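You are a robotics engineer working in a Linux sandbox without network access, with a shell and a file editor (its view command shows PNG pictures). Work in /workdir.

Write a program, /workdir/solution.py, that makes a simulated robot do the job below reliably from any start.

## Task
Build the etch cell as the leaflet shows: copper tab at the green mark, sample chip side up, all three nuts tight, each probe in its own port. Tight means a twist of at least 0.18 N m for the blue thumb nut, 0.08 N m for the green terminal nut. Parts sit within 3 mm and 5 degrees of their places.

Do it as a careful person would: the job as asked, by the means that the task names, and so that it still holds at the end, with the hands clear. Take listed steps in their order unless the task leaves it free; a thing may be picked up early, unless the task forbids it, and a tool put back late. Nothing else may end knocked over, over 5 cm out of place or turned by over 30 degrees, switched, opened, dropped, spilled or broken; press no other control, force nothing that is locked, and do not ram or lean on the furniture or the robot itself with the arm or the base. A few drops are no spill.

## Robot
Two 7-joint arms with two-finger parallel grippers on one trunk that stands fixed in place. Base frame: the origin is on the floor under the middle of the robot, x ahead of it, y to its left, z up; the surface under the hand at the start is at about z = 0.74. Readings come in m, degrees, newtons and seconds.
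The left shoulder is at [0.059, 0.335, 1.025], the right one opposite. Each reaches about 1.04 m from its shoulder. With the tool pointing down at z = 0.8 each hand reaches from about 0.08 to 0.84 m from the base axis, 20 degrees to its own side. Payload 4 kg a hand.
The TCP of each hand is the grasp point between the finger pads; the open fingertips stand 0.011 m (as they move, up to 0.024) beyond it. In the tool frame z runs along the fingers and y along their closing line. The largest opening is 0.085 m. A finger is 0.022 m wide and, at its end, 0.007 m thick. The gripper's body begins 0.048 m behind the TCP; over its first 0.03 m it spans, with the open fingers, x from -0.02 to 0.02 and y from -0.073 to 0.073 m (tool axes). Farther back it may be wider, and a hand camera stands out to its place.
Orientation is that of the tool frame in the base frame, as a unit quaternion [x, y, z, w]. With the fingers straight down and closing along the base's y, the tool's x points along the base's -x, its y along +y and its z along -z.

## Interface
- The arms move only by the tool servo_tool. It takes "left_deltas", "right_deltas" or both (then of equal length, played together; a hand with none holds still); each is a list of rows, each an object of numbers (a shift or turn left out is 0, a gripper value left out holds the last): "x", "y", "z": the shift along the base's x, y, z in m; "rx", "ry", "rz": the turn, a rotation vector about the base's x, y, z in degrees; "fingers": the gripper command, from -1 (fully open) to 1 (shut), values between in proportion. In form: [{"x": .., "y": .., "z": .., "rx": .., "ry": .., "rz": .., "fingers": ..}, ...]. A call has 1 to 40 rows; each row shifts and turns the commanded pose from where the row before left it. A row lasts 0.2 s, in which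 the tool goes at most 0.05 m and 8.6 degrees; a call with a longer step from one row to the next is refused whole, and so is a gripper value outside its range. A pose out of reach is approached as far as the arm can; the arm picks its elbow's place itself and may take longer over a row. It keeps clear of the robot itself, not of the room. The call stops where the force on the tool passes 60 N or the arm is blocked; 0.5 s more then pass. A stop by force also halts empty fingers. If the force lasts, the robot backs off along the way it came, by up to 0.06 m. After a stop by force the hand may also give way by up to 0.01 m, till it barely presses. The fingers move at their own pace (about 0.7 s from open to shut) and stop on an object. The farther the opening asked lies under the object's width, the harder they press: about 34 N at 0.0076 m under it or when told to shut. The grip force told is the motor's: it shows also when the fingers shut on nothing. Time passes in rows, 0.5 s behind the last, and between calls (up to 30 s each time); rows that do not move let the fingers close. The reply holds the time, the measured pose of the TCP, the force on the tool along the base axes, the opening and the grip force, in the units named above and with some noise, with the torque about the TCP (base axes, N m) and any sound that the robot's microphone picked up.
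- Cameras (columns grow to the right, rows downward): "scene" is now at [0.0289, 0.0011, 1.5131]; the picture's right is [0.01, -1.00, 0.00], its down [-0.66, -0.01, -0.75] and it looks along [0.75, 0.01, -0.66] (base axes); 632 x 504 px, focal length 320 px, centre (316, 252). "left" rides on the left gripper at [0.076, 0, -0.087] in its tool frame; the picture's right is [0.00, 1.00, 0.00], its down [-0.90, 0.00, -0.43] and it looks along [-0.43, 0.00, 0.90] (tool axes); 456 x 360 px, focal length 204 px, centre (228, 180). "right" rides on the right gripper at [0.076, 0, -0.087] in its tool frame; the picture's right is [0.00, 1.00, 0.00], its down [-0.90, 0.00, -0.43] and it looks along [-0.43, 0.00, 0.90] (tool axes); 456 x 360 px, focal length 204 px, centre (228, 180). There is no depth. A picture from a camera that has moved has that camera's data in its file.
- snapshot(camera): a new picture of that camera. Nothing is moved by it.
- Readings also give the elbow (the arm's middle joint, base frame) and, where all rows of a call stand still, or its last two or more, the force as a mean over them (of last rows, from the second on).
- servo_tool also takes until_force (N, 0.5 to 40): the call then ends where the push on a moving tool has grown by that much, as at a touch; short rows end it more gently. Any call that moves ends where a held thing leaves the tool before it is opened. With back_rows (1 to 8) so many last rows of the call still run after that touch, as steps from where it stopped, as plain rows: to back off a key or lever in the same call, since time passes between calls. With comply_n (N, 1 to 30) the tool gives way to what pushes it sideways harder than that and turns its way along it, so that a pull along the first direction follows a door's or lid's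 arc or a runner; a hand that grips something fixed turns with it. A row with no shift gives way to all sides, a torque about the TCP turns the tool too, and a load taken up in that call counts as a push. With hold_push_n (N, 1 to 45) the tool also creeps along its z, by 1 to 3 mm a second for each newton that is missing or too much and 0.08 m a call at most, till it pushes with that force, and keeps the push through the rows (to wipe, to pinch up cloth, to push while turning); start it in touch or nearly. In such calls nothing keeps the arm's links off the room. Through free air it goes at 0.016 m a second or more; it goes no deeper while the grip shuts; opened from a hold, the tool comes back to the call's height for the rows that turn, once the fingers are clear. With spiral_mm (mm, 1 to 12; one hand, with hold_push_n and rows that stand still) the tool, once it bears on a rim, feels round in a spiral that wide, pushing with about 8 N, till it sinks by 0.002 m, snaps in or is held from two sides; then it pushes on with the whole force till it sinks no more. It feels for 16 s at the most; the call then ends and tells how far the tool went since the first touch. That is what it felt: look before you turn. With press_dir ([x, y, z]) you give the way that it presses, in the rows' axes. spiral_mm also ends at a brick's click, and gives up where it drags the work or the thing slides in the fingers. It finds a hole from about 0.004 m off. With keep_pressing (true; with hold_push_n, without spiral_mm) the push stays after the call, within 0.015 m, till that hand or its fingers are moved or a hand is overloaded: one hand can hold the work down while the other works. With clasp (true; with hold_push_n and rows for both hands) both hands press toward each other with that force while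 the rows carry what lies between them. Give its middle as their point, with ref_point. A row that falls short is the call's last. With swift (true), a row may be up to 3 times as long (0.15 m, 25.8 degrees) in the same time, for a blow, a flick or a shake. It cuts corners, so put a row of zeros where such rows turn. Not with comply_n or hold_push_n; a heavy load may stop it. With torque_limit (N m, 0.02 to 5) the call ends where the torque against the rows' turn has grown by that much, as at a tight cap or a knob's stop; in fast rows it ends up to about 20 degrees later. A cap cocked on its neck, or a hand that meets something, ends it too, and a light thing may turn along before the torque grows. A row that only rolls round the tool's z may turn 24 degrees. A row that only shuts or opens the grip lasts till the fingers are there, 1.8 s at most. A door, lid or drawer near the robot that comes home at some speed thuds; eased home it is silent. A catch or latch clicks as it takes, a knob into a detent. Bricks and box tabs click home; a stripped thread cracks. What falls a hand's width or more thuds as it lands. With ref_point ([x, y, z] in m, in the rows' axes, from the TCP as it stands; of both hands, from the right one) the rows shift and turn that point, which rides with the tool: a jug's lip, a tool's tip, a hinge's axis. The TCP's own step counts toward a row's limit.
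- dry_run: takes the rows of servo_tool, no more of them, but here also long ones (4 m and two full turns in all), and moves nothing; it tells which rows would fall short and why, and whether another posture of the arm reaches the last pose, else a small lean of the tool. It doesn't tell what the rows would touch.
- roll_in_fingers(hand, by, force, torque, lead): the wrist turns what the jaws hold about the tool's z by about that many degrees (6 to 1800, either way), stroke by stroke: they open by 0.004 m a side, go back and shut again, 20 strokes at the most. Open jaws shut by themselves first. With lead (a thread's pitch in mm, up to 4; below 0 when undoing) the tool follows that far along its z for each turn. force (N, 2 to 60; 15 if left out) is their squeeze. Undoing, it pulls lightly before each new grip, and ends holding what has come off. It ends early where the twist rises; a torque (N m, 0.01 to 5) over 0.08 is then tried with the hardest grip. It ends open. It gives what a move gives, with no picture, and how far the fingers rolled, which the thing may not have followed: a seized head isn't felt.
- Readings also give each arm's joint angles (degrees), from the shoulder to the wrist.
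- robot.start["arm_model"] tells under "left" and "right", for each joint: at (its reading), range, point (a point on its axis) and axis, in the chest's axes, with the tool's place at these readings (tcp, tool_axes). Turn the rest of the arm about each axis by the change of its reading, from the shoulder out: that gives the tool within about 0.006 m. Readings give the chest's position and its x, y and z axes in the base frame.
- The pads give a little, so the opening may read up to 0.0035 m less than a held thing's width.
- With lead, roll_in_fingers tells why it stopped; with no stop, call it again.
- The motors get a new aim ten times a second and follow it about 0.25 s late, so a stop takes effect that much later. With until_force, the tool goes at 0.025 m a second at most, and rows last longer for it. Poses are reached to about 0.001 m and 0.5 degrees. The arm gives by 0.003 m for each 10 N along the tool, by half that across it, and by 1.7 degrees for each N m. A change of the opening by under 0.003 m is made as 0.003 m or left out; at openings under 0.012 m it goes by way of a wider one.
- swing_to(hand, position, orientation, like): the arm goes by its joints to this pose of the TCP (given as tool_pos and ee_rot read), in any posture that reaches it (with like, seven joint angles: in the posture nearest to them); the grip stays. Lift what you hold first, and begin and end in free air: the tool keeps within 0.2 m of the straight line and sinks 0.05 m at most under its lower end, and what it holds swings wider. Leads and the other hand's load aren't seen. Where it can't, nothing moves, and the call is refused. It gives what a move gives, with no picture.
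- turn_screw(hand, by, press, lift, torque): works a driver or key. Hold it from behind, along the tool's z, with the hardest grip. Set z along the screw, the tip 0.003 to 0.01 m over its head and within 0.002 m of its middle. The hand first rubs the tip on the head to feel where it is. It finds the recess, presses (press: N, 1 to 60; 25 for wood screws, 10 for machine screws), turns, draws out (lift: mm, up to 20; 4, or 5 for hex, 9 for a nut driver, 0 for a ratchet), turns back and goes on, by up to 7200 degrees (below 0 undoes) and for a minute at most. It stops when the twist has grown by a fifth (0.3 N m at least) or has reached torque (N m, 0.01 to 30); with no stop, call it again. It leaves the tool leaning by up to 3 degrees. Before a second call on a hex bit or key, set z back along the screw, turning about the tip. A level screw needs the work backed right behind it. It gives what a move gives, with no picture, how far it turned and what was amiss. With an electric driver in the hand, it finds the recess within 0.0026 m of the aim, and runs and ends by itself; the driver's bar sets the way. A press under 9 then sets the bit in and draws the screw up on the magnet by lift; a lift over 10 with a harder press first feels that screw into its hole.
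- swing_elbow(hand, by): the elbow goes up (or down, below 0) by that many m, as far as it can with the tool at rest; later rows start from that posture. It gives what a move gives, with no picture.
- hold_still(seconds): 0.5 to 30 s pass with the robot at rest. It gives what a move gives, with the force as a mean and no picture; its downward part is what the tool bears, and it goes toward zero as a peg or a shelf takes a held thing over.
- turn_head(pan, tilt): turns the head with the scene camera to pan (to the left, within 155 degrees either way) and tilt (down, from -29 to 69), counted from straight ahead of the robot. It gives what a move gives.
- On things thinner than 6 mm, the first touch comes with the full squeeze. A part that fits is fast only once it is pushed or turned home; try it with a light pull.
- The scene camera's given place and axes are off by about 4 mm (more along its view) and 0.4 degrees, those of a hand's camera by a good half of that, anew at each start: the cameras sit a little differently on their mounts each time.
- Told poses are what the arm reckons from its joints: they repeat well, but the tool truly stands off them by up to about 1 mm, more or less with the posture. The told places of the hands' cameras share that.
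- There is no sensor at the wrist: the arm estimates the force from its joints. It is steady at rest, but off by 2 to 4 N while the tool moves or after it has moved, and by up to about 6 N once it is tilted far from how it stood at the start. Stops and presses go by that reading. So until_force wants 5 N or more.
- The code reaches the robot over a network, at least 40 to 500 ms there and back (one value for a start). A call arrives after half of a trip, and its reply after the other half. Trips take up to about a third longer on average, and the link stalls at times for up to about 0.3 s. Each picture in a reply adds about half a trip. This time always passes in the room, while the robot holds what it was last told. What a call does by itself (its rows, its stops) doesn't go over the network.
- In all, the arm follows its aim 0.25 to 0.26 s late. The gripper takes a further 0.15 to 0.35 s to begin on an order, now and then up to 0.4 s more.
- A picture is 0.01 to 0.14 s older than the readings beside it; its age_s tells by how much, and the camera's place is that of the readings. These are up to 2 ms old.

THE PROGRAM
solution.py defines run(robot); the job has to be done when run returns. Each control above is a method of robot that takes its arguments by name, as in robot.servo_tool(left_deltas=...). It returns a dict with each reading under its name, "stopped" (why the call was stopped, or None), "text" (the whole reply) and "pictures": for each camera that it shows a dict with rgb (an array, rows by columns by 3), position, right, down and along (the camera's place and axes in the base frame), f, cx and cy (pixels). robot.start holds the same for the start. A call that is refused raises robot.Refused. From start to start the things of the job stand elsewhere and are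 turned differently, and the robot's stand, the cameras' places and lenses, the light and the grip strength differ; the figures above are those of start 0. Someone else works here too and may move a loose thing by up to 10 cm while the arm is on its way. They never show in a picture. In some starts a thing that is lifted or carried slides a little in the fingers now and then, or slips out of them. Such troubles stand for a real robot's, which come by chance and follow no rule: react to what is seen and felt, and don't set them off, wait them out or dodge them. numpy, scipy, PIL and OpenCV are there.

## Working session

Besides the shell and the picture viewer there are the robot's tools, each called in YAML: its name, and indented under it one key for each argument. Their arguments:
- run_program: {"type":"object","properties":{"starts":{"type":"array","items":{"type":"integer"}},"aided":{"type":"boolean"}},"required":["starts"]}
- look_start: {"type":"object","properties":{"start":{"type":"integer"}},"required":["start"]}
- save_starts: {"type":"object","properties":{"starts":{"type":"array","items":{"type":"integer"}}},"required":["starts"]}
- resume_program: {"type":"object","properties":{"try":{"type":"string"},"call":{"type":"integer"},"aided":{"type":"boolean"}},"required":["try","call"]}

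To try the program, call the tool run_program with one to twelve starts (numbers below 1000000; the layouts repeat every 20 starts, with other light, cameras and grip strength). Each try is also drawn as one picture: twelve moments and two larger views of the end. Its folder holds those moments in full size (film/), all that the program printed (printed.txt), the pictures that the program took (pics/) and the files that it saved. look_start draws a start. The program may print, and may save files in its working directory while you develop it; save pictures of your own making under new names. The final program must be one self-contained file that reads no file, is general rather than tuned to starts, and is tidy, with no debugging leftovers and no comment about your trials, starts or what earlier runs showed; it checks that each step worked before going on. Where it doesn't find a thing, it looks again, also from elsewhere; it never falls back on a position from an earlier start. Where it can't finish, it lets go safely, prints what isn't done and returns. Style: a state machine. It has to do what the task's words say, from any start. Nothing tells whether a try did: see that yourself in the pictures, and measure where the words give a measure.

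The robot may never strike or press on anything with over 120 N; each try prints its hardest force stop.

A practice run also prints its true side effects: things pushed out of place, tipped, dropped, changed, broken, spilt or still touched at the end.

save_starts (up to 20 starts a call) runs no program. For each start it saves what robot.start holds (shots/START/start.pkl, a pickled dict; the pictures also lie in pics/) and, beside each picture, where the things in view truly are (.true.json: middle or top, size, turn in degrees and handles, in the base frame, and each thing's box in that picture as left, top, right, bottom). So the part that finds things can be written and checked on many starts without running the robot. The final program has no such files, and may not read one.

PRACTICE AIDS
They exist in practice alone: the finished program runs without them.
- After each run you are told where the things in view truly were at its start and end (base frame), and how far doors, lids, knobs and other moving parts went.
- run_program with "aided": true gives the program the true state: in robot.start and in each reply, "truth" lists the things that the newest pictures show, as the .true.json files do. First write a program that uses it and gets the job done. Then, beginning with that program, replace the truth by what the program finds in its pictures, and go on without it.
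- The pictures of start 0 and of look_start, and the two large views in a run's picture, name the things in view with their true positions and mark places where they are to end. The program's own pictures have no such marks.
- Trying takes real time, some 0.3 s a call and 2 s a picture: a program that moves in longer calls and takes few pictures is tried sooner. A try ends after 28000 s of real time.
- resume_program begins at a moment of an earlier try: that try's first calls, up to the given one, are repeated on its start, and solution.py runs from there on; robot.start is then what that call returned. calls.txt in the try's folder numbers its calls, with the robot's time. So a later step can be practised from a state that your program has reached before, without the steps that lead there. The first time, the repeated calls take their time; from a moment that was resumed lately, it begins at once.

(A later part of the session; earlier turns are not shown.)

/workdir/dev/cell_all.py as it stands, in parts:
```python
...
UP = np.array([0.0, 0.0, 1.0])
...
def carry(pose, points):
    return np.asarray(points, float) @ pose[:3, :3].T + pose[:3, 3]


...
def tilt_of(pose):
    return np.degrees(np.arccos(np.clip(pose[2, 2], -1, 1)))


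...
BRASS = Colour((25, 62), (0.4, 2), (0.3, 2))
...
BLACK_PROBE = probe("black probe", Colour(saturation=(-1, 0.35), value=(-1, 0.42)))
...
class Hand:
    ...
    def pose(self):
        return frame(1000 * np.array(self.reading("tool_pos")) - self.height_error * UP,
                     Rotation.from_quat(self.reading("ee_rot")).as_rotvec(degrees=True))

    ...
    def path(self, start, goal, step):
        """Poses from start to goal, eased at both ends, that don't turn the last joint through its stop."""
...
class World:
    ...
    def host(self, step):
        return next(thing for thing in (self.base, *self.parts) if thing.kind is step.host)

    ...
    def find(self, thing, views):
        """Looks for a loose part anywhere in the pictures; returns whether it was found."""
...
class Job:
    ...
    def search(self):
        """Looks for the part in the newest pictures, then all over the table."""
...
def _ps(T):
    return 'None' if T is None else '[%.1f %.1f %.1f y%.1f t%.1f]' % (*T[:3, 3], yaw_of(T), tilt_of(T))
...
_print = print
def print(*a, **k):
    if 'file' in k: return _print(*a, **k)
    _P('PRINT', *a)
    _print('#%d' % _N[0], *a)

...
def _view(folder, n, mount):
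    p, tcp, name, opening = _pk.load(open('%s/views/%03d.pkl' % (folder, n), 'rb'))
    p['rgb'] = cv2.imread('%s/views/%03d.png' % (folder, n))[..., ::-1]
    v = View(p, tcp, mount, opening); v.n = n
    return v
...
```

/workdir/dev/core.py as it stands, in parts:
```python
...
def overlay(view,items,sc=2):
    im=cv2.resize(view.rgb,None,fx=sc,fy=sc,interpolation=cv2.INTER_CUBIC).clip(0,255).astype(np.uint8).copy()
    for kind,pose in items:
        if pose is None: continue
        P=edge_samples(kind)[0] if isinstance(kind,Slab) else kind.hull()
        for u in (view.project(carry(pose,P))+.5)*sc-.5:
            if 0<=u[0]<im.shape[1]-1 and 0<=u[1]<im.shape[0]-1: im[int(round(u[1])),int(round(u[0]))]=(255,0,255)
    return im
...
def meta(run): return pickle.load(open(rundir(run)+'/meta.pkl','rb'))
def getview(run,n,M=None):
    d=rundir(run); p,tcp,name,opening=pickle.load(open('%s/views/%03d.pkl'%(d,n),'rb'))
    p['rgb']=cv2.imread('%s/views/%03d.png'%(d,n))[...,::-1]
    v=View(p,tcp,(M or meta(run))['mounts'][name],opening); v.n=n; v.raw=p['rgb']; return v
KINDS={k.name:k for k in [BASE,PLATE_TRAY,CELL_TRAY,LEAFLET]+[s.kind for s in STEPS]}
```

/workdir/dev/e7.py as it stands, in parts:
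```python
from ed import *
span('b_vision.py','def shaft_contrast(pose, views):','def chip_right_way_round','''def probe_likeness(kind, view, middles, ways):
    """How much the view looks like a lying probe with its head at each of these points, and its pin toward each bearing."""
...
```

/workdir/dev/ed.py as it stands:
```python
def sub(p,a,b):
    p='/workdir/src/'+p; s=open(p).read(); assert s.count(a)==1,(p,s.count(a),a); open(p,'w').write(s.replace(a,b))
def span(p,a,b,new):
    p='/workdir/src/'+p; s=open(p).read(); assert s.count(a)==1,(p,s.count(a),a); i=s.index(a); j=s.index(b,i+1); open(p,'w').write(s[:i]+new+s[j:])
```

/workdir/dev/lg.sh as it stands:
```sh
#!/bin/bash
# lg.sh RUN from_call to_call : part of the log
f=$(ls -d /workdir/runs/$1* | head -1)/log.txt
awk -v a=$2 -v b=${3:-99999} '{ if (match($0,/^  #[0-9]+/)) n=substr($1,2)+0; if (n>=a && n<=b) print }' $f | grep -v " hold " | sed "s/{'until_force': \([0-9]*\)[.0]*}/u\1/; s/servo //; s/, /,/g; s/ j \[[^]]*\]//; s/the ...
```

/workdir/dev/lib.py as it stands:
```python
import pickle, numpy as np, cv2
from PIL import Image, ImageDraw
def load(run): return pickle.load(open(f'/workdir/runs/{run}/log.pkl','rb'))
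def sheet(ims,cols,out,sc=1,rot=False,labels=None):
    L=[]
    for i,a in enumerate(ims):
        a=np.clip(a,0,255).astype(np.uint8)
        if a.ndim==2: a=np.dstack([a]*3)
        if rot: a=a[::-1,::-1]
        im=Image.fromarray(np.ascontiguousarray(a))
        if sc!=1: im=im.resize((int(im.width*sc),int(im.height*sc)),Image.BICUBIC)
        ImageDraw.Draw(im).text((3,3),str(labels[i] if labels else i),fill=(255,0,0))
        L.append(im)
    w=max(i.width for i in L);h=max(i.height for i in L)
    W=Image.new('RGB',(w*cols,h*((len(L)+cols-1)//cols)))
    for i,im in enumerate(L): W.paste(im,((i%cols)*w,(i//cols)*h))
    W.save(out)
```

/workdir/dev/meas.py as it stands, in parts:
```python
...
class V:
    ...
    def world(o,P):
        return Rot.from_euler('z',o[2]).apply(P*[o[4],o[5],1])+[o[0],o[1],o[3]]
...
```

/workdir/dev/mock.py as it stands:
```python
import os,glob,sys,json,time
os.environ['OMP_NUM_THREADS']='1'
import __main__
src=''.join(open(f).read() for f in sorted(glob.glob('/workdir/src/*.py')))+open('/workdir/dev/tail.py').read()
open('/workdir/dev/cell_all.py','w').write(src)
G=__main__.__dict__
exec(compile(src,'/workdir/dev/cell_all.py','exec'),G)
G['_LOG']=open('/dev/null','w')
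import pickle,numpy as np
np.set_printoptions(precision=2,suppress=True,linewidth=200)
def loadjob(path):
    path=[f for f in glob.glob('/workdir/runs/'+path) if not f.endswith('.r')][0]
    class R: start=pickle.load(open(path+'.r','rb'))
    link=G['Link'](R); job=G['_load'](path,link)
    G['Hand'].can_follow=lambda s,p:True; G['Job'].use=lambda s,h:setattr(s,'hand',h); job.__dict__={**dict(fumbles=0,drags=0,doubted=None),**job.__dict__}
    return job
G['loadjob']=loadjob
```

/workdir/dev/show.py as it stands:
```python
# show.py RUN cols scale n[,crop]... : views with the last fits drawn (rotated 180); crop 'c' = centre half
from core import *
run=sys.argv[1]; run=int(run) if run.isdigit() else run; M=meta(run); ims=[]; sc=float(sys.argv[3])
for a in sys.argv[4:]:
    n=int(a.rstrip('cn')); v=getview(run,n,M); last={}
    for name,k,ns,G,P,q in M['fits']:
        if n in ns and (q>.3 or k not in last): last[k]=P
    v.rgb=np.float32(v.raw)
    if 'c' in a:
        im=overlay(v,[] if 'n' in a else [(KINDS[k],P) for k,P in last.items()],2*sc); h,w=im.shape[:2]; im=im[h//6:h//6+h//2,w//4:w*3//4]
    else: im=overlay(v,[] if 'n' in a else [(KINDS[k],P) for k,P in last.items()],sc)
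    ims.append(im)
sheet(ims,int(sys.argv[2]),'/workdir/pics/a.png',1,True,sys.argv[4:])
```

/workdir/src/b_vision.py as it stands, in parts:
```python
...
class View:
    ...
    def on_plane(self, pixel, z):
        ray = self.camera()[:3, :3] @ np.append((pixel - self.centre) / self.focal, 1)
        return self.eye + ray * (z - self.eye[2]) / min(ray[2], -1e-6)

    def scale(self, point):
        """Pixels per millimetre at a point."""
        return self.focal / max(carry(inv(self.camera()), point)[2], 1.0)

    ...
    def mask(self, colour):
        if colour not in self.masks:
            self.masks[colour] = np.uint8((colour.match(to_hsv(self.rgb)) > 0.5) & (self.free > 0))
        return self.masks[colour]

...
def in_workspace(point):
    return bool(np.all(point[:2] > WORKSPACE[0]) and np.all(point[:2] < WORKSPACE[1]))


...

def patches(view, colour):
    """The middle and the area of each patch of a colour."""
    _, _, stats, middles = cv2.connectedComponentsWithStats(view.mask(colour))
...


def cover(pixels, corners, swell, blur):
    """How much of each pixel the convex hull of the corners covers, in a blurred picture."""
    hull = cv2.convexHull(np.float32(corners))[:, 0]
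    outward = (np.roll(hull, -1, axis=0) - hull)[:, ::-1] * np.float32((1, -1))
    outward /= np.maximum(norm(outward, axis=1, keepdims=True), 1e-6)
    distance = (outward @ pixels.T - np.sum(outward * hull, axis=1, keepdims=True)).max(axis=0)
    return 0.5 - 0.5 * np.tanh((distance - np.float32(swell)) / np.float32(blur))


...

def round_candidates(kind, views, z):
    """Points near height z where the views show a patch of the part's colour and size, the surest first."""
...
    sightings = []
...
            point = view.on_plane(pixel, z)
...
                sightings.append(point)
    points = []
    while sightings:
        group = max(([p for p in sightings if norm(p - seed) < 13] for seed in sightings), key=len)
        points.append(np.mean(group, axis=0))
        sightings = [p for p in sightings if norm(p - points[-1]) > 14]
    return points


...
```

```bash
cd /workdir/dev; cat > e8.py <<'E'
from ed import *
span('b_vision.py','def patches(view, colour):','def cover(','''def patches(view, colour):
    """The middle and the area of each patch of a colour."""
    _, _, stats, middles = cv2.connectedComponentsWithStats(view.mask(colour))
    return [(middle, area) for middle, area in zip(middles[1:], stats[1:, cv2.CC_STAT_AREA]) if area >= 3]


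''')
span('b_vision.py','def round_candidates(kind, views, z):','    points = []\n    while sightings','''def round_candidates(kind, views, z):
    """Points near height z where the views show a patch of the part's colour and size, the surest first."""
    marks = [(kind.colour, kind.width * max(kind.width, kind.high - kind.low))]
    if kind is BLACK_PROBE:     # its head may blend with dark things, but its pin stands out
        marks.append((BRASS, 22))
    sightings = []
    for view, (colour, size) in product(views, marks):
        for pixel, area in patches(view, colour):
            point = view.on_plane(pixel, z)
            if in_workspace(point) and 0.2 < area / (size * view.scale(point) ** 2) < 2.2:
                sightings.append(point)
''')
E
python3 e8.py; sed -i 's/job.fumbles=getattr(job,.fumbles.,0)/job.__dict__={**dict(fumbles=0,drags=0,doubted=None),**job.__dict__}/' mock.py; cat > lp4.py <<'E'
import mock,sys
for run in sys.argv[1:]:
    d=glob.glob('/workdir/runs/'+run+'*')[0] if 'glob' in globals() else None
E
cat > lp4.py <<'E'
import mock,sys,glob,os,time,pickle
word=sys.argv[1]; NAME={'black':'heat','red':'counter','blue p':'reference','yellow':'gas','ring':'ring'}
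for run in sys.argv[2:]:
    d=glob.glob('/workdir/runs/'+run+'*')[0]; S=sorted((int(os.path.basename(f)[:4]),f) for f in glob.glob(d+'/states/*') if not f.endswith('.r')); done=0
    M=pickle.load(open(d+'/meta.pkl','rb'))
    for i,(n,f) in enumerate(S[:-1]):
        if not f.endswith('SEARCH') or done>=3: continue
        job=loadjob(f[len('/workdir/runs/'):])
        if word not in job.thing.kind.name: continue
        end=min([m for m,_ in S if m>n]+[n+40]); ns=[k for k in sorted(M['meta']) if n<k<=end]
        views=[_view(d,k,M['mounts'][M['meta'][k][0]]) for k in ns]
        if len(views)<4: continue
        done+=1
        T=[t for k in ns if os.path.exists(d+'/views/%03d.tru'%k) for t in pickle.load(open(d+'/views/%03d.tru'%k,'rb')) if NAME[word] in t['name']]
        for vs in (job.views,views[:4],views):
            if not vs: continue
            t0=time.time(); job.world.refuted=[]; ok=job.world.find(job.thing,vs)
            _print(run,n,len(vs),ok,ok and carry(job.thing.pose,37.5*UP).round(),'true',T and (T[0]['centre'],T[0]['tilt']),'%.0fs'%(time.time()-t0),flush=True)
            if ok: break
E
(python3 lp4.py black 026_start156 024_start120 024_start125 026_start152 > /tmp/o1 2>&1 &  python3 lp4.py black 024_start131 024_start133 024_start137 024_start121 026_start146 026_start143 > /tmp/o2 2>&1; wait); cat /tmp/o1 /tmp/o2
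```

```text
026_start156 959 2 True [ 725. -230.  771.] true ([0.736, -0.237, 0.755], 90) 1s
026_start156 1020 2 True [ 735. -237.  755.] true ([0.736, -0.237, 0.755], 90) 1s
026_start156 1047 4 False False true [] 4s
026_start156 1047 8 False False true [] 7s
024_start125 1106 2 True [ 705. -176.  768.] true ([0.7, -0.177, 0.757], 81) 1s
024_start125 1126 2 True [ 700. -176.  760.] true ([0.7, -0.177, 0.757], 81) 2s
024_start125 1153 4 True [ 709. -189.  747.] true ([0.7, -0.177, 0.757], 81) 3s
026_start152 1218 2 False False true [] 4s
026_start152 1218 4 True [ 701. -122.  758.] true [] 2s
026_start152 1245 4 True [636. -78. 779.] true [] 4s
026_start152 1307 2 False False true [] 6s
026_start152 1307 4 False False true [] 13s
026_start152 1307 8 True [839. -48. 783.] true [] 18s
024_start133 1032 2 False False true ([0.81, -0.079, 0.747], 90) 7s
024_start133 1032 4 True [812. -79. 747.] true ([0.81, -0.079, 0.747], 90) 2s
024_start121 1083 2 False False true ([0.512, -0.368, 0.755], 90) 4s
024_start121 1083 4 True [ 511. -369.  755.] true ([0.512, -0.368, 0.755], 90) 1s
```

```bash
cd /workdir/dev; ./lg.sh 026_start152 1738 1800 170 | cut -c1-175 | head -90; python3 show.py 026_start152 3 1 1749c 1752c 1755c 1749cn 1752cn 1755cn 2>&1 | tail -3
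```

```text
  #1739 dry every row is in reach
== PICK red probe call 1739 real 4109
    plan right seat grip (-19.88 0.00 -69.48 | 0.0 60.0 0.0) take [457.0 -156.6 766.9 y-153.1 t30.0] leave [649.8 -12.6 871.0 y-152.9 t60.0]
  #1740 t3345 r n1  pos [442.8,-154.2,922.2] F [-0.1,0.0,-0.3] open 24.1 gf 0 
  #1741 t3351 r n27  pos [457.2,-156.2,798.4] F [1.1,1.2,0.3] open 24.4 gf 0 
    patch red probe [1743] q0.97 [394.1 -189.2 746.9 y117.1 t90.0] d(-0.10 0.25 -1.32 | 0.0 -0.0 -0.0)
  #1744 t3354 r n7 u7 pos [456.2,-157.0,771.6] F [0.3,1.1,-0.6] open 24.1 gf 0 
  #1745 t3356 r n4 u7 pos [456.6,-156.9,766.9] F [0.4,0.9,0.8] open 24.1 gf 0 
  #1746 t3357 r n1  pos [456.7,-156.9,767.0] F [0.6,1.0,0.8] open 13.7 gf 26 
  #1747 t3359 r n7  pos [456.6,-157.4,822.7] F [0.6,1.1,-2.2] open 13.7 gf 26 
    edge red probe [1749] q1.00 [394.5 -189.3 802.1 y141.1 t89.8] d(0.00 0.23 -0.14 | -0.0 -0.0 -0.0)
== ALIGN red probe call 1749 real 4124
  #1750 t3366 r n26  pos [649.7,-12.5,946.8] F [-1.5,-1.8,-0.4] open 25.6 gf 0 
  #1751 t3368 r n1  pos [649.7,-12.5,947.0] F [-1.6,-2.0,-0.5] open 0.0 gf 22 
DROP red probe [668.0 -3.6 877.3 y-153.0 t0.2]
PRINT red probe: the right hand did not get where it was sent: DEV drop
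== RECOVER red probe call 1751 real 4135
== SURVEY red probe call 1751 real 4135
  #1752 t3374 swing r n0  pos [420.1,-520.4,980.3] F [1.2,0.4,-1.7] open 0.0 gf 21 
  #1753 t3375 l n1  pos [420.1,520.7,980.4] F [-1.4,-1.5,2.0] open 85.2 gf 0 
  #1754 t3379 l n18  pos [539.6,39.3,949.0] F [-0.9,0.0,0.4] open 85.2 gf 0 
  #1757 t3383 l n8  pos [640.2,189.2,949.7] F [-2.5,-0.5,1.5] open 85.2 gf 0 
  #1760 t3386 l n7  pos [539.6,329.7,949.6] F [-1.2,-1.9,1.4] open 85.2 gf 0 
  #1763 t3390 l n7  pos [639.7,450.2,949.1] F [-1.2,-0.5,0.7] open 85.2 gf 0 
    edge base [1756,1759,1762,1765] q0.89 [660.6 -35.0 740.4 y94.1 t0.0] d(-3.07 -2.51 0.41 | 0.0 0.0 2.1)
    edge base [1756,1759,1762,1765] q0.32 [723.9 14.9 743.6 y7.6 t0.0] d(1.74 -1.41 3.60 | 0.0 0.0 -0.4)
    edge base [1756,1759,1762,1765] q0.52 [693.5 108.8 736.0 y-0.0 t0.0] d(-0.49 -3.17 -4.00 | 0.0 0.0 -0.0)
    edge base [1756,1759,1762,1765] q0.20 [654.6 51.1 739.7 y93.7 t0.0] d(3.10 -0.75 -0.26 | 0.0 0.0 1.7)
  #1766 t3398 swing l n0  pos [420.2,519.3,980.4] F [-1.2,-1.0,2.0] open 85.2 gf 0 
  #1767 t3399 r n1  pos [420.5,-520.2,980.0] F [-1.1,-0.4,-0.3] open 85.2 gf 0 
  #1768 t3404 r n18  pos [539.5,-39.6,949.8] F [-0.5,-0.5,-0.3] open 85.2 gf 0 
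  #1771 t3408 r n8  pos [639.8,-189.2,950.4] F [0.3,1.6,-1.3] open 85.2 gf 0 
  #1774 t3411 r n7  pos [539.7,-329.9,949.9] F [-0.2,2.4,-1.9] open 85.2 gf 0 
  #1777 t3415 r n7  pos [639.7,-450.3,949.7] F [-2.2,1.3,-1.0] open 85.2 gf 0 
    edge base [1756,1759,1762,1765,1770,1773,1776,1779] q0.84 [661.2 -35.1 740.4 y94.1 t0.0] d(0.90 0.82 0.39 | 0.0 0.0 2.1)
    edge base [1756,1759,1762,1765,1770,1773,1776,1779] q0.35 [721.9 11.0 743.4 y5.5 t0.0] d(-0.76 -4.96 3.36 | 0.0 0.0 -2.5)
    edge base [1756,1759,1762,1765,1770,1773,1776,1779] q0.38 [762.5 -55.0 742.7 y94.9 t0.0] d(0.93 -0.62 2.74 | 0.0 0.0 -1.1)
    edge base [1756,1759,1762,1765,1770,1773,1776,1779] q0.22 [655.0 46.1 741.0 y90.3 t0.0] d(2.11 -0.93 0.98 | 0.0 0.0 2.3)
    edge cell tray [1756,1759,1762,1765,1770,1773,1776,1779] q0.51 [886.6 -298.4 740.0 y-90.6 t0.0] d(-1.60 0.56 0.00 | 0.0 0.0 1.4)
    edge plate tray [1756,1759,1762,1765,1770,1773,1776,1779] q0.21 [688.9 24.9 740.0 y-171.1 t0.0] d(-2.95 -0.45 0.00 | 0.0 0.0 0.9)
    edge cell tray [1756,1759,1762,1765,1770,1773,1776,1779] q0.82 [641.4 -296.2 740.0 y-90.3 t0.0] d(0.19 -0.60 0.00 | 0.0 0.0 1.7)
    edge plate tray [1756,1759,1762,1765,1770,1773,1776,1779] q0.67 [640.2 235.0 740.0 y-90.2 t0.0] d(0.97 2.19 0.00 | 0.0 0.0 1.8)
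    any orange ring [1773,1770,1779] q0.29 [677.6 -202.9 787.6 y-128.2 t75.7] d(1.46 1.43 0.05 | 77.6 45.4 -101.5)
    any orange ring [1773,1770] q-41.58 [642.6 -221.1 844.0 y-146.4 t103.3] d(-3.40 -4.27 -3.47 | -22.1 101.2 13.7)
    any orange ring [1773,1779] q0.03 [682.9 -262.2 844.4 y-41.1 t80.0] d(-2.65 1.14 -3.11 | 25.4 77.2 -31.4)
    any orange ring [1756,1770,1773] q0.39 [620.7 -26.9 846.6 y-177.5 t68.4] d(2.93 -1.33 -0.91 | 99.1 5.4 -145.9)
    any orange ring [1773,1770,1779] q-1.06 [654.3 -187.4 785.4 y-150.1 t91.5] d(-1.64 -1.63 -2.14 | -12.1 90.9 11.1)
    any orange ring [1756,1770] q0.79 [628.2 -35.4 781.1 y-179.9 t65.1] d(4.06 -1.57 -6.43 | 96.8 0.1 -151.7)
    round black probe [1773] q0.60 [762.1 -232.6 750.0 y-90.3 t0.0] d(1.91 -1.56 0.00 | 0.0 0.0 -0.0)
    patch black probe [1773] q0.12 [759.8 -232.3 751.0 y-90.3 t0.0] d(-0.30 -2.29 0.95 | 0.0 0.0 -0.0)
    round black probe [1773,1779] q0.54 [764.0 -274.3 750.0 y-90.3 t0.0] d(-0.41 0.48 0.00 | 0.0 0.0 -0.0)
    patch black probe [1773,1779] q0.27 [760.0 -274.4 749.6 y-90.3 t0.0] d(0.14 -3.99 -0.35 | 0.0 0.0 -0.0)
    round black probe [1779,1773] q0.54 [764.7 -318.5 750.0 y-90.3 t0.0] d(-0.23 1.39 0.00 | 0.0 0.0 -0.0)
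    patch black probe [1779,1773] q0.23 [760.3 -318.1 749.3 y-90.3 t0.0] d(-0.37 -4.39 -0.66 | 0.0 0.0 -0.0)
    round black probe [1779,1773] q0.46 [764.1 -365.5 750.0 y-90.3 t0.0] d(2.81 1.06 0.00 | 0.0 0.0 -0.0)
    patch black probe [1779,1773] q0.22 [762.2 -359.7 739.6 y-90.3 t0.0] d(-5.84 -1.96 -10.38 | 0.0 0.0 -0.0)
    round black probe [1773,1770] q0.16 [668.3 -74.5 802.4 y-87.5 t0.0] d(2.04 -1.44 0.00 | 0.0 0.0 -0.0)
    patch black probe [1773,1770] q-1.01 [671.5 -80.1 802.6 y-87.5 t0.0] d(5.76 2.95 0.20 | 0.0 0.0 -0.0)
    round black probe [1770,1773] q-0.02 [668.3 -45.9 802.4 y-87.5 t0.0] d(-3.55 -0.16 0.00 | 0.0 0.0 -0.0)
    patch black probe [1770,1773] q-3.52 [664.5 -45.2 801.8 y-87.5 t0.0] d(-0.90 -3.74 -0.63 | 0.0 0.0 -0.0)
    round black probe [1770,1773] q-0.06 [667.5 -26.1 802.4 y-87.5 t0.0] d(-0.32 -0.09 0.00 | 0.0 0.0 -0.0)
    patch black probe [1770,1773] q-2.94 [663.1 -23.8 800.9 y-87.5 t0.0] d(-2.54 -4.29 -1.51 | 0.0 0.0 -0.0)
    round black probe [] q0.00 [666.6 -3.5 802.4 y-87.5 t0.0] d(0.00 -0.00 0.00 | 0.0 0.0 -0.0)
    patch black probe [] q0.00 [666.6 -3.5 802.4 y-87.5 t0.0] d(0.00 -0.00 0.00 | 0.0 0.0 -0.0)
    round blue probe [1773] q0.01 [761.7 -233.2 750.0 y-90.3 t0.0] d(2.52 -2.00 0.00 | 0.0 0.0 -0.0)
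    patch blue probe [1773] q-175.18 [761.4 -233.2 749.0 y-90.3 t0.0] d(-0.01 -0.28 -0.97 | 0.0 0.0 -0.0)
    round blue probe [1773,1779] q0.01 [761.9 -274.1 750.0 y-90.3 t0.0] d(-0.63 -1.58 0.00 | 0.0 0.0 -0.0)
    patch blue probe [1773,1779] q-292.58 [761.8 -274.0 749.0 y-90.3 t0.0] d(-0.04 -0.13 -1.01 | 0.0 0.0 -0.0)
    round blue probe [1779,1773] q0.05 [761.6 -316.9 750.0 y-90.3 t0.0] d(-1.84 -1.69 0.00 | 0.0 0.0 -0.0)
    patch blue probe [1779,1773] q-265.44 [761.5 -317.0 749.0 y-90.3 t0.0] d(0.09 -0.11 -1.03 | 0.0 0.0 -0.0)
    round blue probe [1779,1773] q0.01 [764.2 -365.9 750.0 y-90.3 t0.0] d(3.22 1.08 0.00 | 0.0 0.0 -0.0)
    patch blue probe [1779,1773] q-240.81 [764.0 -366.2 749.0 y-90.3 t0.0] d(0.22 -0.16 -0.97 | 0.0 0.0 -0.0)
    round blue probe [1773,1770] q0.00 [667.1 -70.6 802.4 y-87.5 t0.0] d(-1.91 -2.48 0.00 | 0.0 0.0 -0.0)
    patch blue probe [1773,1770] q-5.67 [667.0 -70.8 800.8 y-87.5 t0.0] d(0.17 -0.09 -1.56 | 0.0 0.0 -0.0)
    round blue probe [1770,1773] q0.00 [669.4 -50.7 802.4 y-87.5 t0.0] d(1.29 0.74 0.00 | 0.0 0.0 -0.0)
    patch blue probe [1770,1773] q-125.61 [669.4 -50.7 800.8 y-87.5 t0.0] d(0.04 -0.07 -1.55 | 0.0 0.0 -0.0)
    round blue probe [1770,1773] q0.00 [668.5 -27.2 802.4 y-87.5 t0.0] d(0.77 0.84 0.00 | 0.0 0.0 -0.0)
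    patch blue probe [1770,1773] q-202.13 [668.4 -27.1 800.9 y-87.5 t0.0] d(-0.06 -0.07 -1.49 | 0.0 0.0 -0.0)
    round blue probe [] q0.00 [666.6 -3.5 802.4 y-87.5 t0.0] d(0.00 -0.00 0.00 | 0.0 0.0 -0.0)
    patch blue probe [] q0.00 [666.6 -3.5 802.4 y-87.5 t0.0] d(0.00 -0.00 0.00 | 0.0 0.0 -0.0)
    round red probe [1773] q0.00 [761.7 -233.2 750.0 y-90.3 t0.0] d(2.52 -2.00 0.00 | 0.0 0.0 -0.0)
    patch red probe [1773] q-175.18 [761.4 -233.2 749.0 y-90.3 t0.0] d(-0.01 -0.28 -0.97 | 0.0 0.0 -0.0)
    round red probe [1773,1779] q0.00 [761.9 -274.1 750.0 y-90.3 t0.0] d(-0.63 -1.58 0.00 | 0.0 0.0 -0.0)
    patch red probe [1773,1779] q-292.58 [761.8 -274.0 749.0 y-90.3 t0.0] d(-0.04 -0.13 -1.01 | 0.0 0.0 -0.0)
    round red probe [1779,1773] q0.00 [761.6 -316.9 750.0 y-90.3 t0.0] d(-1.84 -1.69 0.00 | 0.0 0.0 -0.0)
    patch red probe [1779,1773] q-265.44 [761.5 -317.0 749.0 y-90.3 t0.0] d(0.09 -0.11 -1.03 | 0.0 0.0 -0.0)
    round red probe [1779,1773] q0.00 [764.2 -365.9 750.0 y-90.3 t0.0] d(3.22 1.08 0.00 | 0.0 0.0 -0.0)
    patch red probe [1779,1773] q-240.81 [764.0 -366.2 749.0 y-90.3 t0.0] d(0.22 -0.16 -0.97 | 0.0 0.0 -0.0)
    round red probe [1773,1770] q0.00 [667.1 -70.6 802.4 y-87.5 t0.0] d(-1.91 -2.48 0.00 | 0.0 0.0 -0.0)
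    patch red probe [1773,1770] q-394.66 [667.0 -70.8 800.8 y-87.5 t0.0] d(0.15 -0.10 -1.58 | 0.0 0.0 -0.0)
    d=rundir(run); p,tcp,name,opening=pickle.load(open('%s/views/%03d.pkl'%(d,n),'rb'))
                                                  ~~~~^^^^^^^^^^^^^^^^^^^^^^^^^^^^^^^^
FileNotFoundError: [Errno 2] No such file or directory: '/workdir/runs/026_start152/views/1752.pkl'
```

```bash
cd /workdir/dev; ./lg.sh 026_start152 1846 1885 170 | cut -c1-165 | head -64; cat > tp.py <<'E'
# every tilted probe insertion in the stress runs: result
import glob,re
for f in sorted(glob.glob('/workdir/runs/02[2-9]_*/log.txt')+glob.glob('/workdir/runs/03*/log.txt')):
    L=open(f).read().split('\n== '); tilt=None
    for i,b in enumerate(L):
        h=b.split('\n')[0]
        if 'probe' not in h: continue
        if h.startswith('PICK'):
            m=re.search(r'plan (\w+) (\w+) .*leave \[.* y([-\d.]+) t([\d.]+)\]',b); tilt=(m[1][0],float(m[3]),float(m[4])) if m and m[2]=='seat' else None
        if h.startswith('INSERT') and tilt and tilt[2]>25:
            print(f.split('/')[3][1:],h.split()[1],h.split()[4],tilt,'spiral' if 'spiral' in b else '',L[i+1].split()[0] if i+1<len(L) else '', L[i+2].split()[0] if i+2<len(L) else '')
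E
python3 tp.py
```

```text
  #1846 t3542 r n17  pos [486.5,8.3,923.1] F [1.2,-1.2,0.3] open 85.2 gf 0 
    any red probe [1845,1848] q0.98 [464.4 -51.4 747.1 y75.0 t90.0] d(-25.62 -51.34 55.52 | -45.2 81.5 45.2)
== CHOOSE red probe call 1848 real 4306
  #1849 dry every row is in reach
== PICK red probe call 1849 real 4307
    plan right seat grip (-19.99 0.00 -67.32 | 0.0 65.0 0.0) take [500.0 5.7 767.0 y-122.0 t25.0] leave [649.0 -12.9 869.7 y-152.0 t65.0]
  #1850 t3546 r n1  pos [486.6,8.4,923.1] F [1.2,-1.0,0.3] open 24.1 gf 0 
  #1851 t3551 r n22  pos [500.0,5.1,798.6] F [1.8,1.2,-0.8] open 24.1 gf 0 
    patch red probe [1853] q0.97 [464.3 -51.2 746.8 y-32.0 t90.0] d(-0.21 -0.13 0.16 | 0.0 -0.0 -0.0)
  #1854 t3554 r n7 u7 pos [500.0,5.6,771.6] F [1.2,0.7,0.8] open 24.1 gf 0 
  #1855 t3556 r n4 u7 pos [500.2,6.2,767.4] F [0.3,1.0,0.5] open 24.1 gf 0 
  #1856 t3557 r n1  pos [500.2,6.1,767.3] F [0.4,0.7,0.4] open 13.7 gf 26 
  #1857 t3559 r n7  pos [500.2,6.2,822.9] F [0.0,1.2,-2.9] open 13.7 gf 26 
    edge red probe [1859] q1.00 [464.7 -51.5 802.3 y157.4 t90.0] d(0.00 -0.02 -0.17 | 0.0 -0.0 -0.0)
== ALIGN red probe call 1859 real 4322
  #1860 t3568 r n32  pos [648.5,-12.7,941.7] F [-1.8,-1.6,-0.6] open 13.7 gf 26 
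    edge red probe [1862] q1.00 [667.2 -2.8 874.1 y-151.9 t0.4] d(-0.21 -0.02 -0.00 | -0.0 -0.0 -0.0)
    edge grey lid [1862] q0.00 [668.1 -37.9 830.4 y-87.5 t0.0] d(0.00 0.00 0.00 | 0.0 0.0 -0.0)
  #1863 t3571 r n6 u7 pos [648.6,-13.1,920.0] F [-2.4,-2.2,1.0] open 13.7 gf 26 
    edge base [1865] q0.00 [661.2 -35.1 740.0 y-85.9 t0.0] d(0.00 -0.00 0.00 | 0.0 0.0 -0.0)
    edge grey lid [1865] q0.00 [668.1 -37.9 830.4 y-87.5 t0.0] d(0.00 0.00 0.00 | 0.0 0.0 -0.0)
  #1866 t3573 r n1 u7 pos [648.5,-12.8,917.7] F [-2.0,-2.7,1.2] open 13.7 gf 26 
    edge base [1868] q0.00 [661.2 -35.1 740.0 y-85.9 t0.0] d(0.00 -0.00 0.00 | 0.0 0.0 -0.0)
    edge grey lid [1868] q0.00 [668.1 -37.9 830.4 y-87.5 t0.0] d(0.00 0.00 0.00 | 0.0 0.0 -0.0)
  #1869 t3575 r n1 u7 pos [648.5,-12.7,916.9] F [-2.0,-2.2,1.0] open 13.7 gf 26 
    edge base [1871] q0.00 [661.2 -35.1 740.0 y-85.9 t0.0] d(0.00 -0.00 0.00 | 0.0 0.0 -0.0)
    edge grey lid [1871] q0.00 [668.1 -37.9 830.4 y-87.5 t0.0] d(0.00 0.00 0.00 | 0.0 0.0 -0.0)
  #1872 t3577 r n1 u7 pos [648.7,-12.7,915.8] F [-1.5,-1.9,0.6] open 13.7 gf 26 
    edge base [1874] q0.00 [661.2 -35.1 740.0 y-85.9 t0.0] d(0.00 -0.00 0.00 | 0.0 0.0 -0.0)
    edge grey lid [1874] q0.00 [668.1 -37.9 830.4 y-87.5 t0.0] d(0.00 0.00 0.00 | 0.0 0.0 -0.0)
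== INSERT red probe call 1874 real 4345
  #1875 t3581 r n8 u7 pos [648.8,-12.4,913.6] F [-2.2,-1.2,0.4] open 13.7 gf 26 STOP stopped in row 8 (right hand): force
  #1876 t3598 r n3 {'hold_push_n': 5,'spiral_mm': 4,'press_dir': [0,0,-1]} pos [648.8,-11.8,913.0] F [-2.6,-3.9,5.3] open 13.7 gf 25 
      the right tool went since the first touch: [-0.0002,0.0015,-0.0005]
  #1877 t3599 r n4 u25 pos [647.8,-10.4,920.6] F [-1.3,-2.1,-2.3] open 13.7 gf 26 
== ALIGN red probe call 1877 real 4486
  #1878 t3601 r n5  pos [649.0,-12.6,942.0] F [-2.5,0.2,-2.3] open 13.7 gf 26 
    edge red probe [1880] q1.00 [667.1 -2.9 874.1 y-151.7 t0.2] d(0.30 0.01 0.00 | 0.0 0.0 -0.0)
    edge grey lid [1880] q0.00 [668.1 -37.9 830.4 y-87.5 t0.0] d(0.00 0.00 0.00 | 0.0 0.0 -0.0)
  #1881 t3604 r n6 u7 pos [648.9,-13.5,920.1] F [-2.0,-2.1,0.8] open 13.7 gf 26 
    edge base [1883] q0.00 [661.2 -35.1 740.0 y-85.9 t0.0] d(0.00 -0.00 0.00 | 0.0 0.0 -0.0)
    edge grey lid [1883] q0.00 [668.1 -37.9 830.4 y-87.5 t0.0] d(0.00 0.00 0.00 | 0.0 0.0 -0.0)
== INSERT red probe call 1883 real 4493
  #1884 t3608 r n11 u7 pos [649.1,-13.2,913.0] F [-0.9,-1.9,1.1] open 13.7 gf 26 STOP stopped in row 11 (right hand): force
  #1885 t3625 r n3 {'hold_push_n': 5,'spiral_mm': 4,'press_dir': [0,0,-1]} pos [649.2,-11.9,912.7] F [-1.9,-3.3,3.9] open 13.7 gf 26 
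      the right tool went since the first touch: [0.0,0.001,-0.0003]
24_start120 blue 1155 ('r', -105.8, 55.0)  CHECK NEXT_STEP
24_start121 yellow 1023 ('r', -105.8, 55.0)  CHECK NEXT_STEP
24_start131 red 1310 ('l', 101.4, 60.0)  CHECK NEXT_STEP
24_start133 blue 1166 ('r', -104.8, 55.0)  CHECK NEXT_STEP
24_start137 black 962 ('l', -103.7, 60.0)  ALIGN INSERT
24_start137 black 976 ('l', -103.7, 60.0)  ALIGN INSERT
24_start137 black 996 ('l', -103.7, 60.0)  ALIGN INSERT
24_start137 black 1010 ('l', -103.7, 60.0)  RECOVER SURVEY
26_start141 yellow 913 ('r', -114.2, 50.0)  CHECK NEXT_STEP
26_start141 blue 1077 ('r', 150.6, 60.0)  CHECK NEXT_STEP
26_start141 red 1145 ('r', -44.1, 50.0)  CHECK NEXT_STEP
26_start143 black 1009 ('r', -37.0, 65.0)  CHECK NEXT_STEP
26_start143 red 1322 ('l', 106.5, 65.0)  CHECK NEXT_STEP
26_start146 yellow 1145 ('r', -47.2, 55.0)  RECOVER SURVEY
26_start146 yellow 1227 ('r', -45.4, 55.0)  CHECK NEXT_STEP
26_start146 black 1302 ('r', -67.7, 40.0)  CHECK NEXT_STEP
26_start146 red 1517 ('r', -59.9, 45.0)  CHECK NEXT_STEP
26_start149 black 747 ('r', -58.2, 55.0) spiral CHECK NEXT_STEP
26_start149 red 886 ('r', -55.9, 60.0)  CHECK NEXT_STEP
26_start152 yellow 1176 ('r', -111.0, 60.0)  CHECK NEXT_STEP
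26_start152 blue 1492 ('r', -31.0, 70.0) spiral ALIGN INSERT
26_start152 blue 1510 ('r', -31.0, 70.0) spiral ALIGN INSERT
26_start152 blue 1528 ('r', -31.0, 70.0) spiral ALIGN INSERT
26_start152 blue 1546 ('r', -31.0, 70.0) spiral RECOVER NEXT_STEP
26_start152 blue 1671 ('r', -25.6, 70.0) spiral ALIGN FINISH
26_start152 red 1874 ('r', -152.0, 65.0) spiral ALIGN INSERT
26_start152 red 1883 ('r', -152.0, 65.0) spiral ALIGN INSERT
26_start152 red 1895 ('r', -152.0, 65.0) spiral ALIGN INSERT
26_start152 red 1913 ('r', -152.0, 65.0) spiral CHECK RECOVER
26_start153 yellow 825 ('l', 18.9, 50.0)  CHECK NEXT_STEP
26_start156 yellow 752 ('r', -103.3, 50.0) spiral ALIGN INSERT
26_start156 yellow 764 ('r', -103.3, 50.0) spiral CHECK RECOVER
26_start156 yellow 890 ('r', -105.6, 65.0)  CHECK NEXT_STEP
26_start156 blue 1173 ('r', -161.8, 65.0)  CHECK NEXT_STEP
26_start156 red 1248 ('r', -47.6, 50.0)  CHECK NEXT_STEP
```

```bash
cd /workdir/dev; cat > tl.py <<'E'
import mock,sys,glob,os,pickle
for a in sys.argv[1:]:
    run,n=a.split(':'); n=int(n); d=glob.glob('/workdir/runs/'+run+'*')[0]
    job=loadjob('%s/states/%04d_INSERT'%(os.path.basename(d),n)); T={}
    for f in sorted(glob.glob(d+'/views/*.tru'),key=lambda f:int(os.path.basename(f)[:-4])):
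        k=int(os.path.basename(f)[:-4])
        if k<=n:
            for t in pickle.load(open(f,'rb')): T[t['name']]=(k,t)
    lid=job.world.host(job.step); w={'red':'counter','blue':'reference','black':'heat','yellow':'gas'}[job.thing.kind.name.split()[0]]
    g=lambda s:[(k,t['centre'],t['yaw'],t['tilt']) for nme,(k,t) in T.items() if s in nme][0]
    _print(a,'base',_ps(job.world.base.pose),g('base'),'\n   lid',_ps(lid.pose),g('lid'),'\n   probe',carry(job.hand.pose@job.held,37.5*UP).round(1),'%.1f'%tilt_of(job.hand.pose@job.held),g(w))
E
python3 tl.py 026_start152:1874 026_start152:1492 026_start152:1671 024_start137:962 026_start156:752 026_start146:1145 026_start149:747 026_start156:890 026_start143:1322 026_start141:1077; grep -n "edge base\|edge grey lid" ../runs/026_start152/log.txt | awk 'NR%6==0' | cut -c1-140 | sed -n '20,70p'
```

```text
026_start152:1874 base [661.2 -35.1 740.4 y-85.9 t0.0] (1874, [0.661, -0.034, 0.779], -86.0, 0) 
   lid [668.1 -37.9 830.4 y-87.5 t0.0] (1874, [0.661, -0.034, 0.838], -86.0, 0) 
   probe [666.8  -2.9 885.9] 0.2 (1874, [0.666, -0.002, 0.886], 16.0, 0)
026_start152:1492 base [662.1 -35.2 739.1 y-86.1 t0.0] (1492, [0.661, -0.034, 0.779], -86.0, 0) 
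   lid [666.0 -36.5 829.1 y-86.7 t0.0] (1492, [0.661, -0.035, 0.838], -86.0, 0) 
   probe [665.4 -25.4 884.3] 0.3 (1492, [0.665, -0.025, 0.884], -140.0, 0)
026_start152:1671 base [661.9 -35.2 739.6 y-86.1 t0.0] (1671, [0.661, -0.034, 0.779], -86.0, 0) 
   lid [668.9 -38.0 829.6 y-87.7 t0.0] (1671, [0.661, -0.034, 0.838], -86.0, 0) 
   probe [668.2 -26.9 885. ] 0.3 (1671, [0.668, -0.027, 0.884], -90.0, 1)
024_start137:962 base [658.1 73.6 740.7 y-84.6 t0.0] (962, [0.659, 0.073, 0.779], -85.0, 0) 
   lid [657.9 73.6 830.7 y-84.8 t0.0] (962, [0.658, 0.072, 0.838], -85.0, 0) 
   probe [658.7  61.7 888. ] 0.0 (962, [0.66, 0.066, 0.888], -178.0, 4)
026_start156:752 base [646.5 -33.6 740.1 y-89.2 t0.0] (752, [0.648, -0.033, 0.779], -89.0, 0) 
   lid [646.3 -33.9 830.1 y-89.2 t0.0] (752, [0.647, -0.034, 0.838], -89.0, 0) 
   probe [647.1 -68.8 889.4] 0.1 (752, [0.646, -0.07, 0.888], 140.0, 5)
026_start146:1145 base [668.8 -91.7 739.5 y-89.8 t0.0] (1145, [0.669, -0.092, 0.779], -90.0, 0) 
   lid [669.7 -91.4 829.5 y-89.0 t0.0] (1145, [0.669, -0.091, 0.838], -90.0, 0) 
   probe [ 670.1 -125.7  885.6] 0.2 (1145, [0.67, -0.126, 0.885], 30.0, 2)
026_start149:747 base [649.2 -71.6 740.1 y-89.2 t0.0] (747, [0.65, -0.072, 0.779], -89.0, 0) 
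   lid [650.0 -71.8 830.1 y-88.7 t0.0] (747, [0.65, -0.072, 0.838], -89.0, 0) 
   probe [650.2 -83.2 889.2] 0.3 (747, [0.648, -0.08, 0.889], -47.0, 2)
026_start156:890 base [646.3 -32.9 740.0 y-89.1 t0.0] (890, [0.648, -0.033, 0.779], -89.0, 0) 
   lid [646.6 -31.6 830.0 y-89.4 t0.0] (890, [0.648, -0.032, 0.838], -89.0, 0) 
   probe [647.4 -65.9 889.9] 0.2 (890, [0.648, -0.066, 0.889], 94.0, 0)
026_start143:1322 base [654.5 -37.9 739.9 y-90.3 t0.0] (1322, [0.655, -0.038, 0.779], -90.0, 0) 
   lid [654.2 -36.7 829.9 y-90.4 t0.0] (1322, [0.654, -0.037, 0.838], -90.0, 0) 
   probe [654.4  -1.9 886.4] 0.2 (1322, [0.654, -0.002, 0.887], 118.0, 1)
026_start141:1077 base [666.0 -27.5 740.0 y-89.5 t0.0] (1077, [0.667, -0.028, 0.779], -89.0, 0) 
   lid [665.4 -27.8 830.0 y-89.7 t0.0] (1077, [0.666, -0.029, 0.838], -90.0, 0) 
   probe [665.  -16.2 888.2] 0.2 (1077, [0.665, -0.017, 0.888], -33.0, 0)
1990:    edge grey lid [1078, 1081] q0.36 [601.2 -181.2 750.8 y88.6 t5.0] d(6.46 10.14 1.07 | 2.8 9.7 -2.3)
1998:    edge grey lid [1078, 1081] q0.00 [666.0 -80.0 752.0 y96.0 t0.0] d(0.00 0.00 0.00 | 0.0 0.0 0.0)
2004:    edge grey lid [1078, 1081] q0.00 [690.0 -104.0 752.0 y8.0 t0.0] d(-0.00 -0.00 0.00 | 0.0 0.0 0.0)
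2016:    edge grey lid [1085, 1088] q0.82 [601.0 -221.3 748.4 y89.3 t0.0] d(-0.58 -0.01 -1.02 | 0.0 0.0 0.2)
2037:    edge base [1102] q0.99 [661.3 -35.1 739.4 y-86.2 t0.0] d(-0.09 -1.58 -0.56 | 0.0 0.0 -0.1)
2061:    edge grey lid [1116, 1119] q0.97 [662.1 -35.1 830.5 y-86.2 t0.6] d(-0.01 -0.16 0.39 | 0.5 -0.3 -0.2)
2155:    edge base [1176] q1.00 [660.4 -35.7 739.3 y-86.1 t0.0] d(0.11 0.13 -0.66 | 0.0 0.0 0.0)
2647:    edge base [1277, 1280, 1283, 1286] q0.67 [672.3 -164.2 738.1 y94.1 t0.0] d(-0.26 -2.30 -1.89 | 0.0 0.0 2.1)
2663:    edge base [1277, 1280, 1283, 1286, 1291, 1294, 1297, 1300] q0.38 [740.8 17.9 743.0 y21.2 t0.0] d(3.22 0.80 2.98 | 0.0 0.0 1.2)
3534:    edge base [1489] q0.00 [662.1 -35.2 740.0 y-86.1 t0.0] d(0.00 0.00 0.00 | 0.0 0.0 -0.0)
3553:    edge grey lid [1501] q0.92 [665.0 -36.3 829.1 y-86.8 t0.0] d(0.54 -0.01 0.00 | 0.0 0.0 -0.1)
3565:    edge grey lid [1510] q0.92 [666.3 -37.2 829.1 y-86.8 t0.0] d(0.49 0.68 0.00 | 0.0 0.0 -0.2)
3590:    edge base [1525] q0.00 [662.1 -35.2 740.0 y-86.1 t0.0] d(0.00 0.00 0.00 | 0.0 0.0 -0.0)
3613:    edge grey lid [1537] q0.86 [668.2 -37.7 829.1 y-87.6 t0.0] d(-0.02 0.50 0.00 | 0.0 0.0 -0.1)
3625:    edge grey lid [1546] q0.79 [669.0 -38.1 829.1 y-87.7 t0.0] d(-0.07 0.31 0.00 | 0.0 0.0 -0.1)
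3694:    edge base [1580, 1583, 1586, 1589, 1594, 1597, 1600, 1603] q0.55 [892.8 574.2 740.8 y0.4 t0.0] d(6.76 6.19 0.82 | 0.0 0.0 0.4)
3879:    edge base [1665] q0.00 [661.9 -35.2 740.0 y-86.1 t0.0] d(0.00 0.00 0.00 | 0.0 0.0 -0.0)
4055:    edge base [1756, 1759, 1762, 1765] q0.89 [660.6 -35.0 740.4 y94.1 t0.0] d(-3.07 -2.51 0.41 | 0.0 0.0 2.1)
4071:    edge base [1756, 1759, 1762, 1765, 1770, 1773, 1776, 1779] q0.38 [762.5 -55.0 742.7 y94.9 t0.0] d(0.93 -0.62 2.74 | 0.0 0.0 -1.1)
4295:    edge grey lid [1868] q0.00 [668.1 -37.9 830.4 y-87.5 t0.0] d(0.00 0.00 0.00 | 0.0 0.0 -0.0)
4316:    edge base [1883] q0.00 [661.2 -35.1 740.0 y-85.9 t0.0] d(0.00 -0.00 0.00 | 0.0 0.0 -0.0)
4335:    edge grey lid [1895] q0.00 [668.1 -37.9 830.4 y-87.5 t0.0] d(0.00 0.00 0.00 | 0.0 0.0 -0.0)
4356:    edge base [1910] q0.00 [661.2 -35.1 740.0 y-85.9 t0.0] d(0.00 -0.00 0.00 | 0.0 0.0 -0.0)
4377:    edge grey lid [1925] q0.16 [667.6 -38.3 830.1 y-87.8 t0.0] d(0.66 -0.81 0.00 | 0.0 0.0 -0.1)
4419:    edge base [1950] q0.97 [660.7 -34.0 740.1 y-85.9 t0.0] d(0.17 -0.17 0.08 | 0.0 0.0 0.0)
4431:    edge base [1959] q0.96 [660.9 -33.9 740.1 y-85.9 t0.0] d(-0.03 0.05 0.09 | 0.0 0.0 -0.0)
4448:    edge grey lid [1968] q0.31 [667.9 -36.3 829.9 y-86.8 t0.0] d(-0.46 0.03 0.00 | 0.0 0.0 0.6)
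4467:    edge base [1980] q0.96 [660.9 -33.8 740.0 y-85.9 t0.0] d(-0.33 0.01 0.01 | 0.0 0.0 -0.0)
4479:    edge base [1989] q0.97 [660.7 -33.9 740.0 y-85.9 t0.0] d(-0.29 0.05 0.05 | 0.0 0.0 -0.0)
4496:    edge grey lid [1998] q0.25 [667.5 -36.1 830.0 y-87.3 t0.0] d(-0.71 -0.30 0.00 | 0.0 0.0 0.2)
4508:    edge grey lid [2007] q0.30 [667.6 -37.2 829.9 y-88.3 t0.0] d(0.31 -0.41 0.00 | 0.0 0.0 -0.8)
```

```bash
cd /workdir/dev; cat > tv.py <<'E'
from core import *
ims=[];lab=[]
for a in sys.argv[1:]:
    r,n=a.split(':'); M=meta(r); n=int(n)
    f=[f for f in M['fits'] if 'probe' in f[1] and f[0]=='edge' and f[2][0]<=n][-1]; n=f[2][0]
    v=getview(r,n,M); v.rgb=np.float32(v.raw); sc=3
    im=overlay(v,[(KINDS[f[1]],f[4])],sc); ims.append(im[60*sc:330*sc,170*sc:285*sc]); lab.append(a[-8:]+' %d q%.2f'%(n,f[5]))
sheet(ims,4,'/workdir/pics/a.png',1,False,lab)
E
python3 tv.py 026_start156:752 024_start137:962 026_start149:747 026_start146:1145 026_start156:890 026_start141:913 026_start146:1302 026_start141:1077
```

```text
(no output)
```

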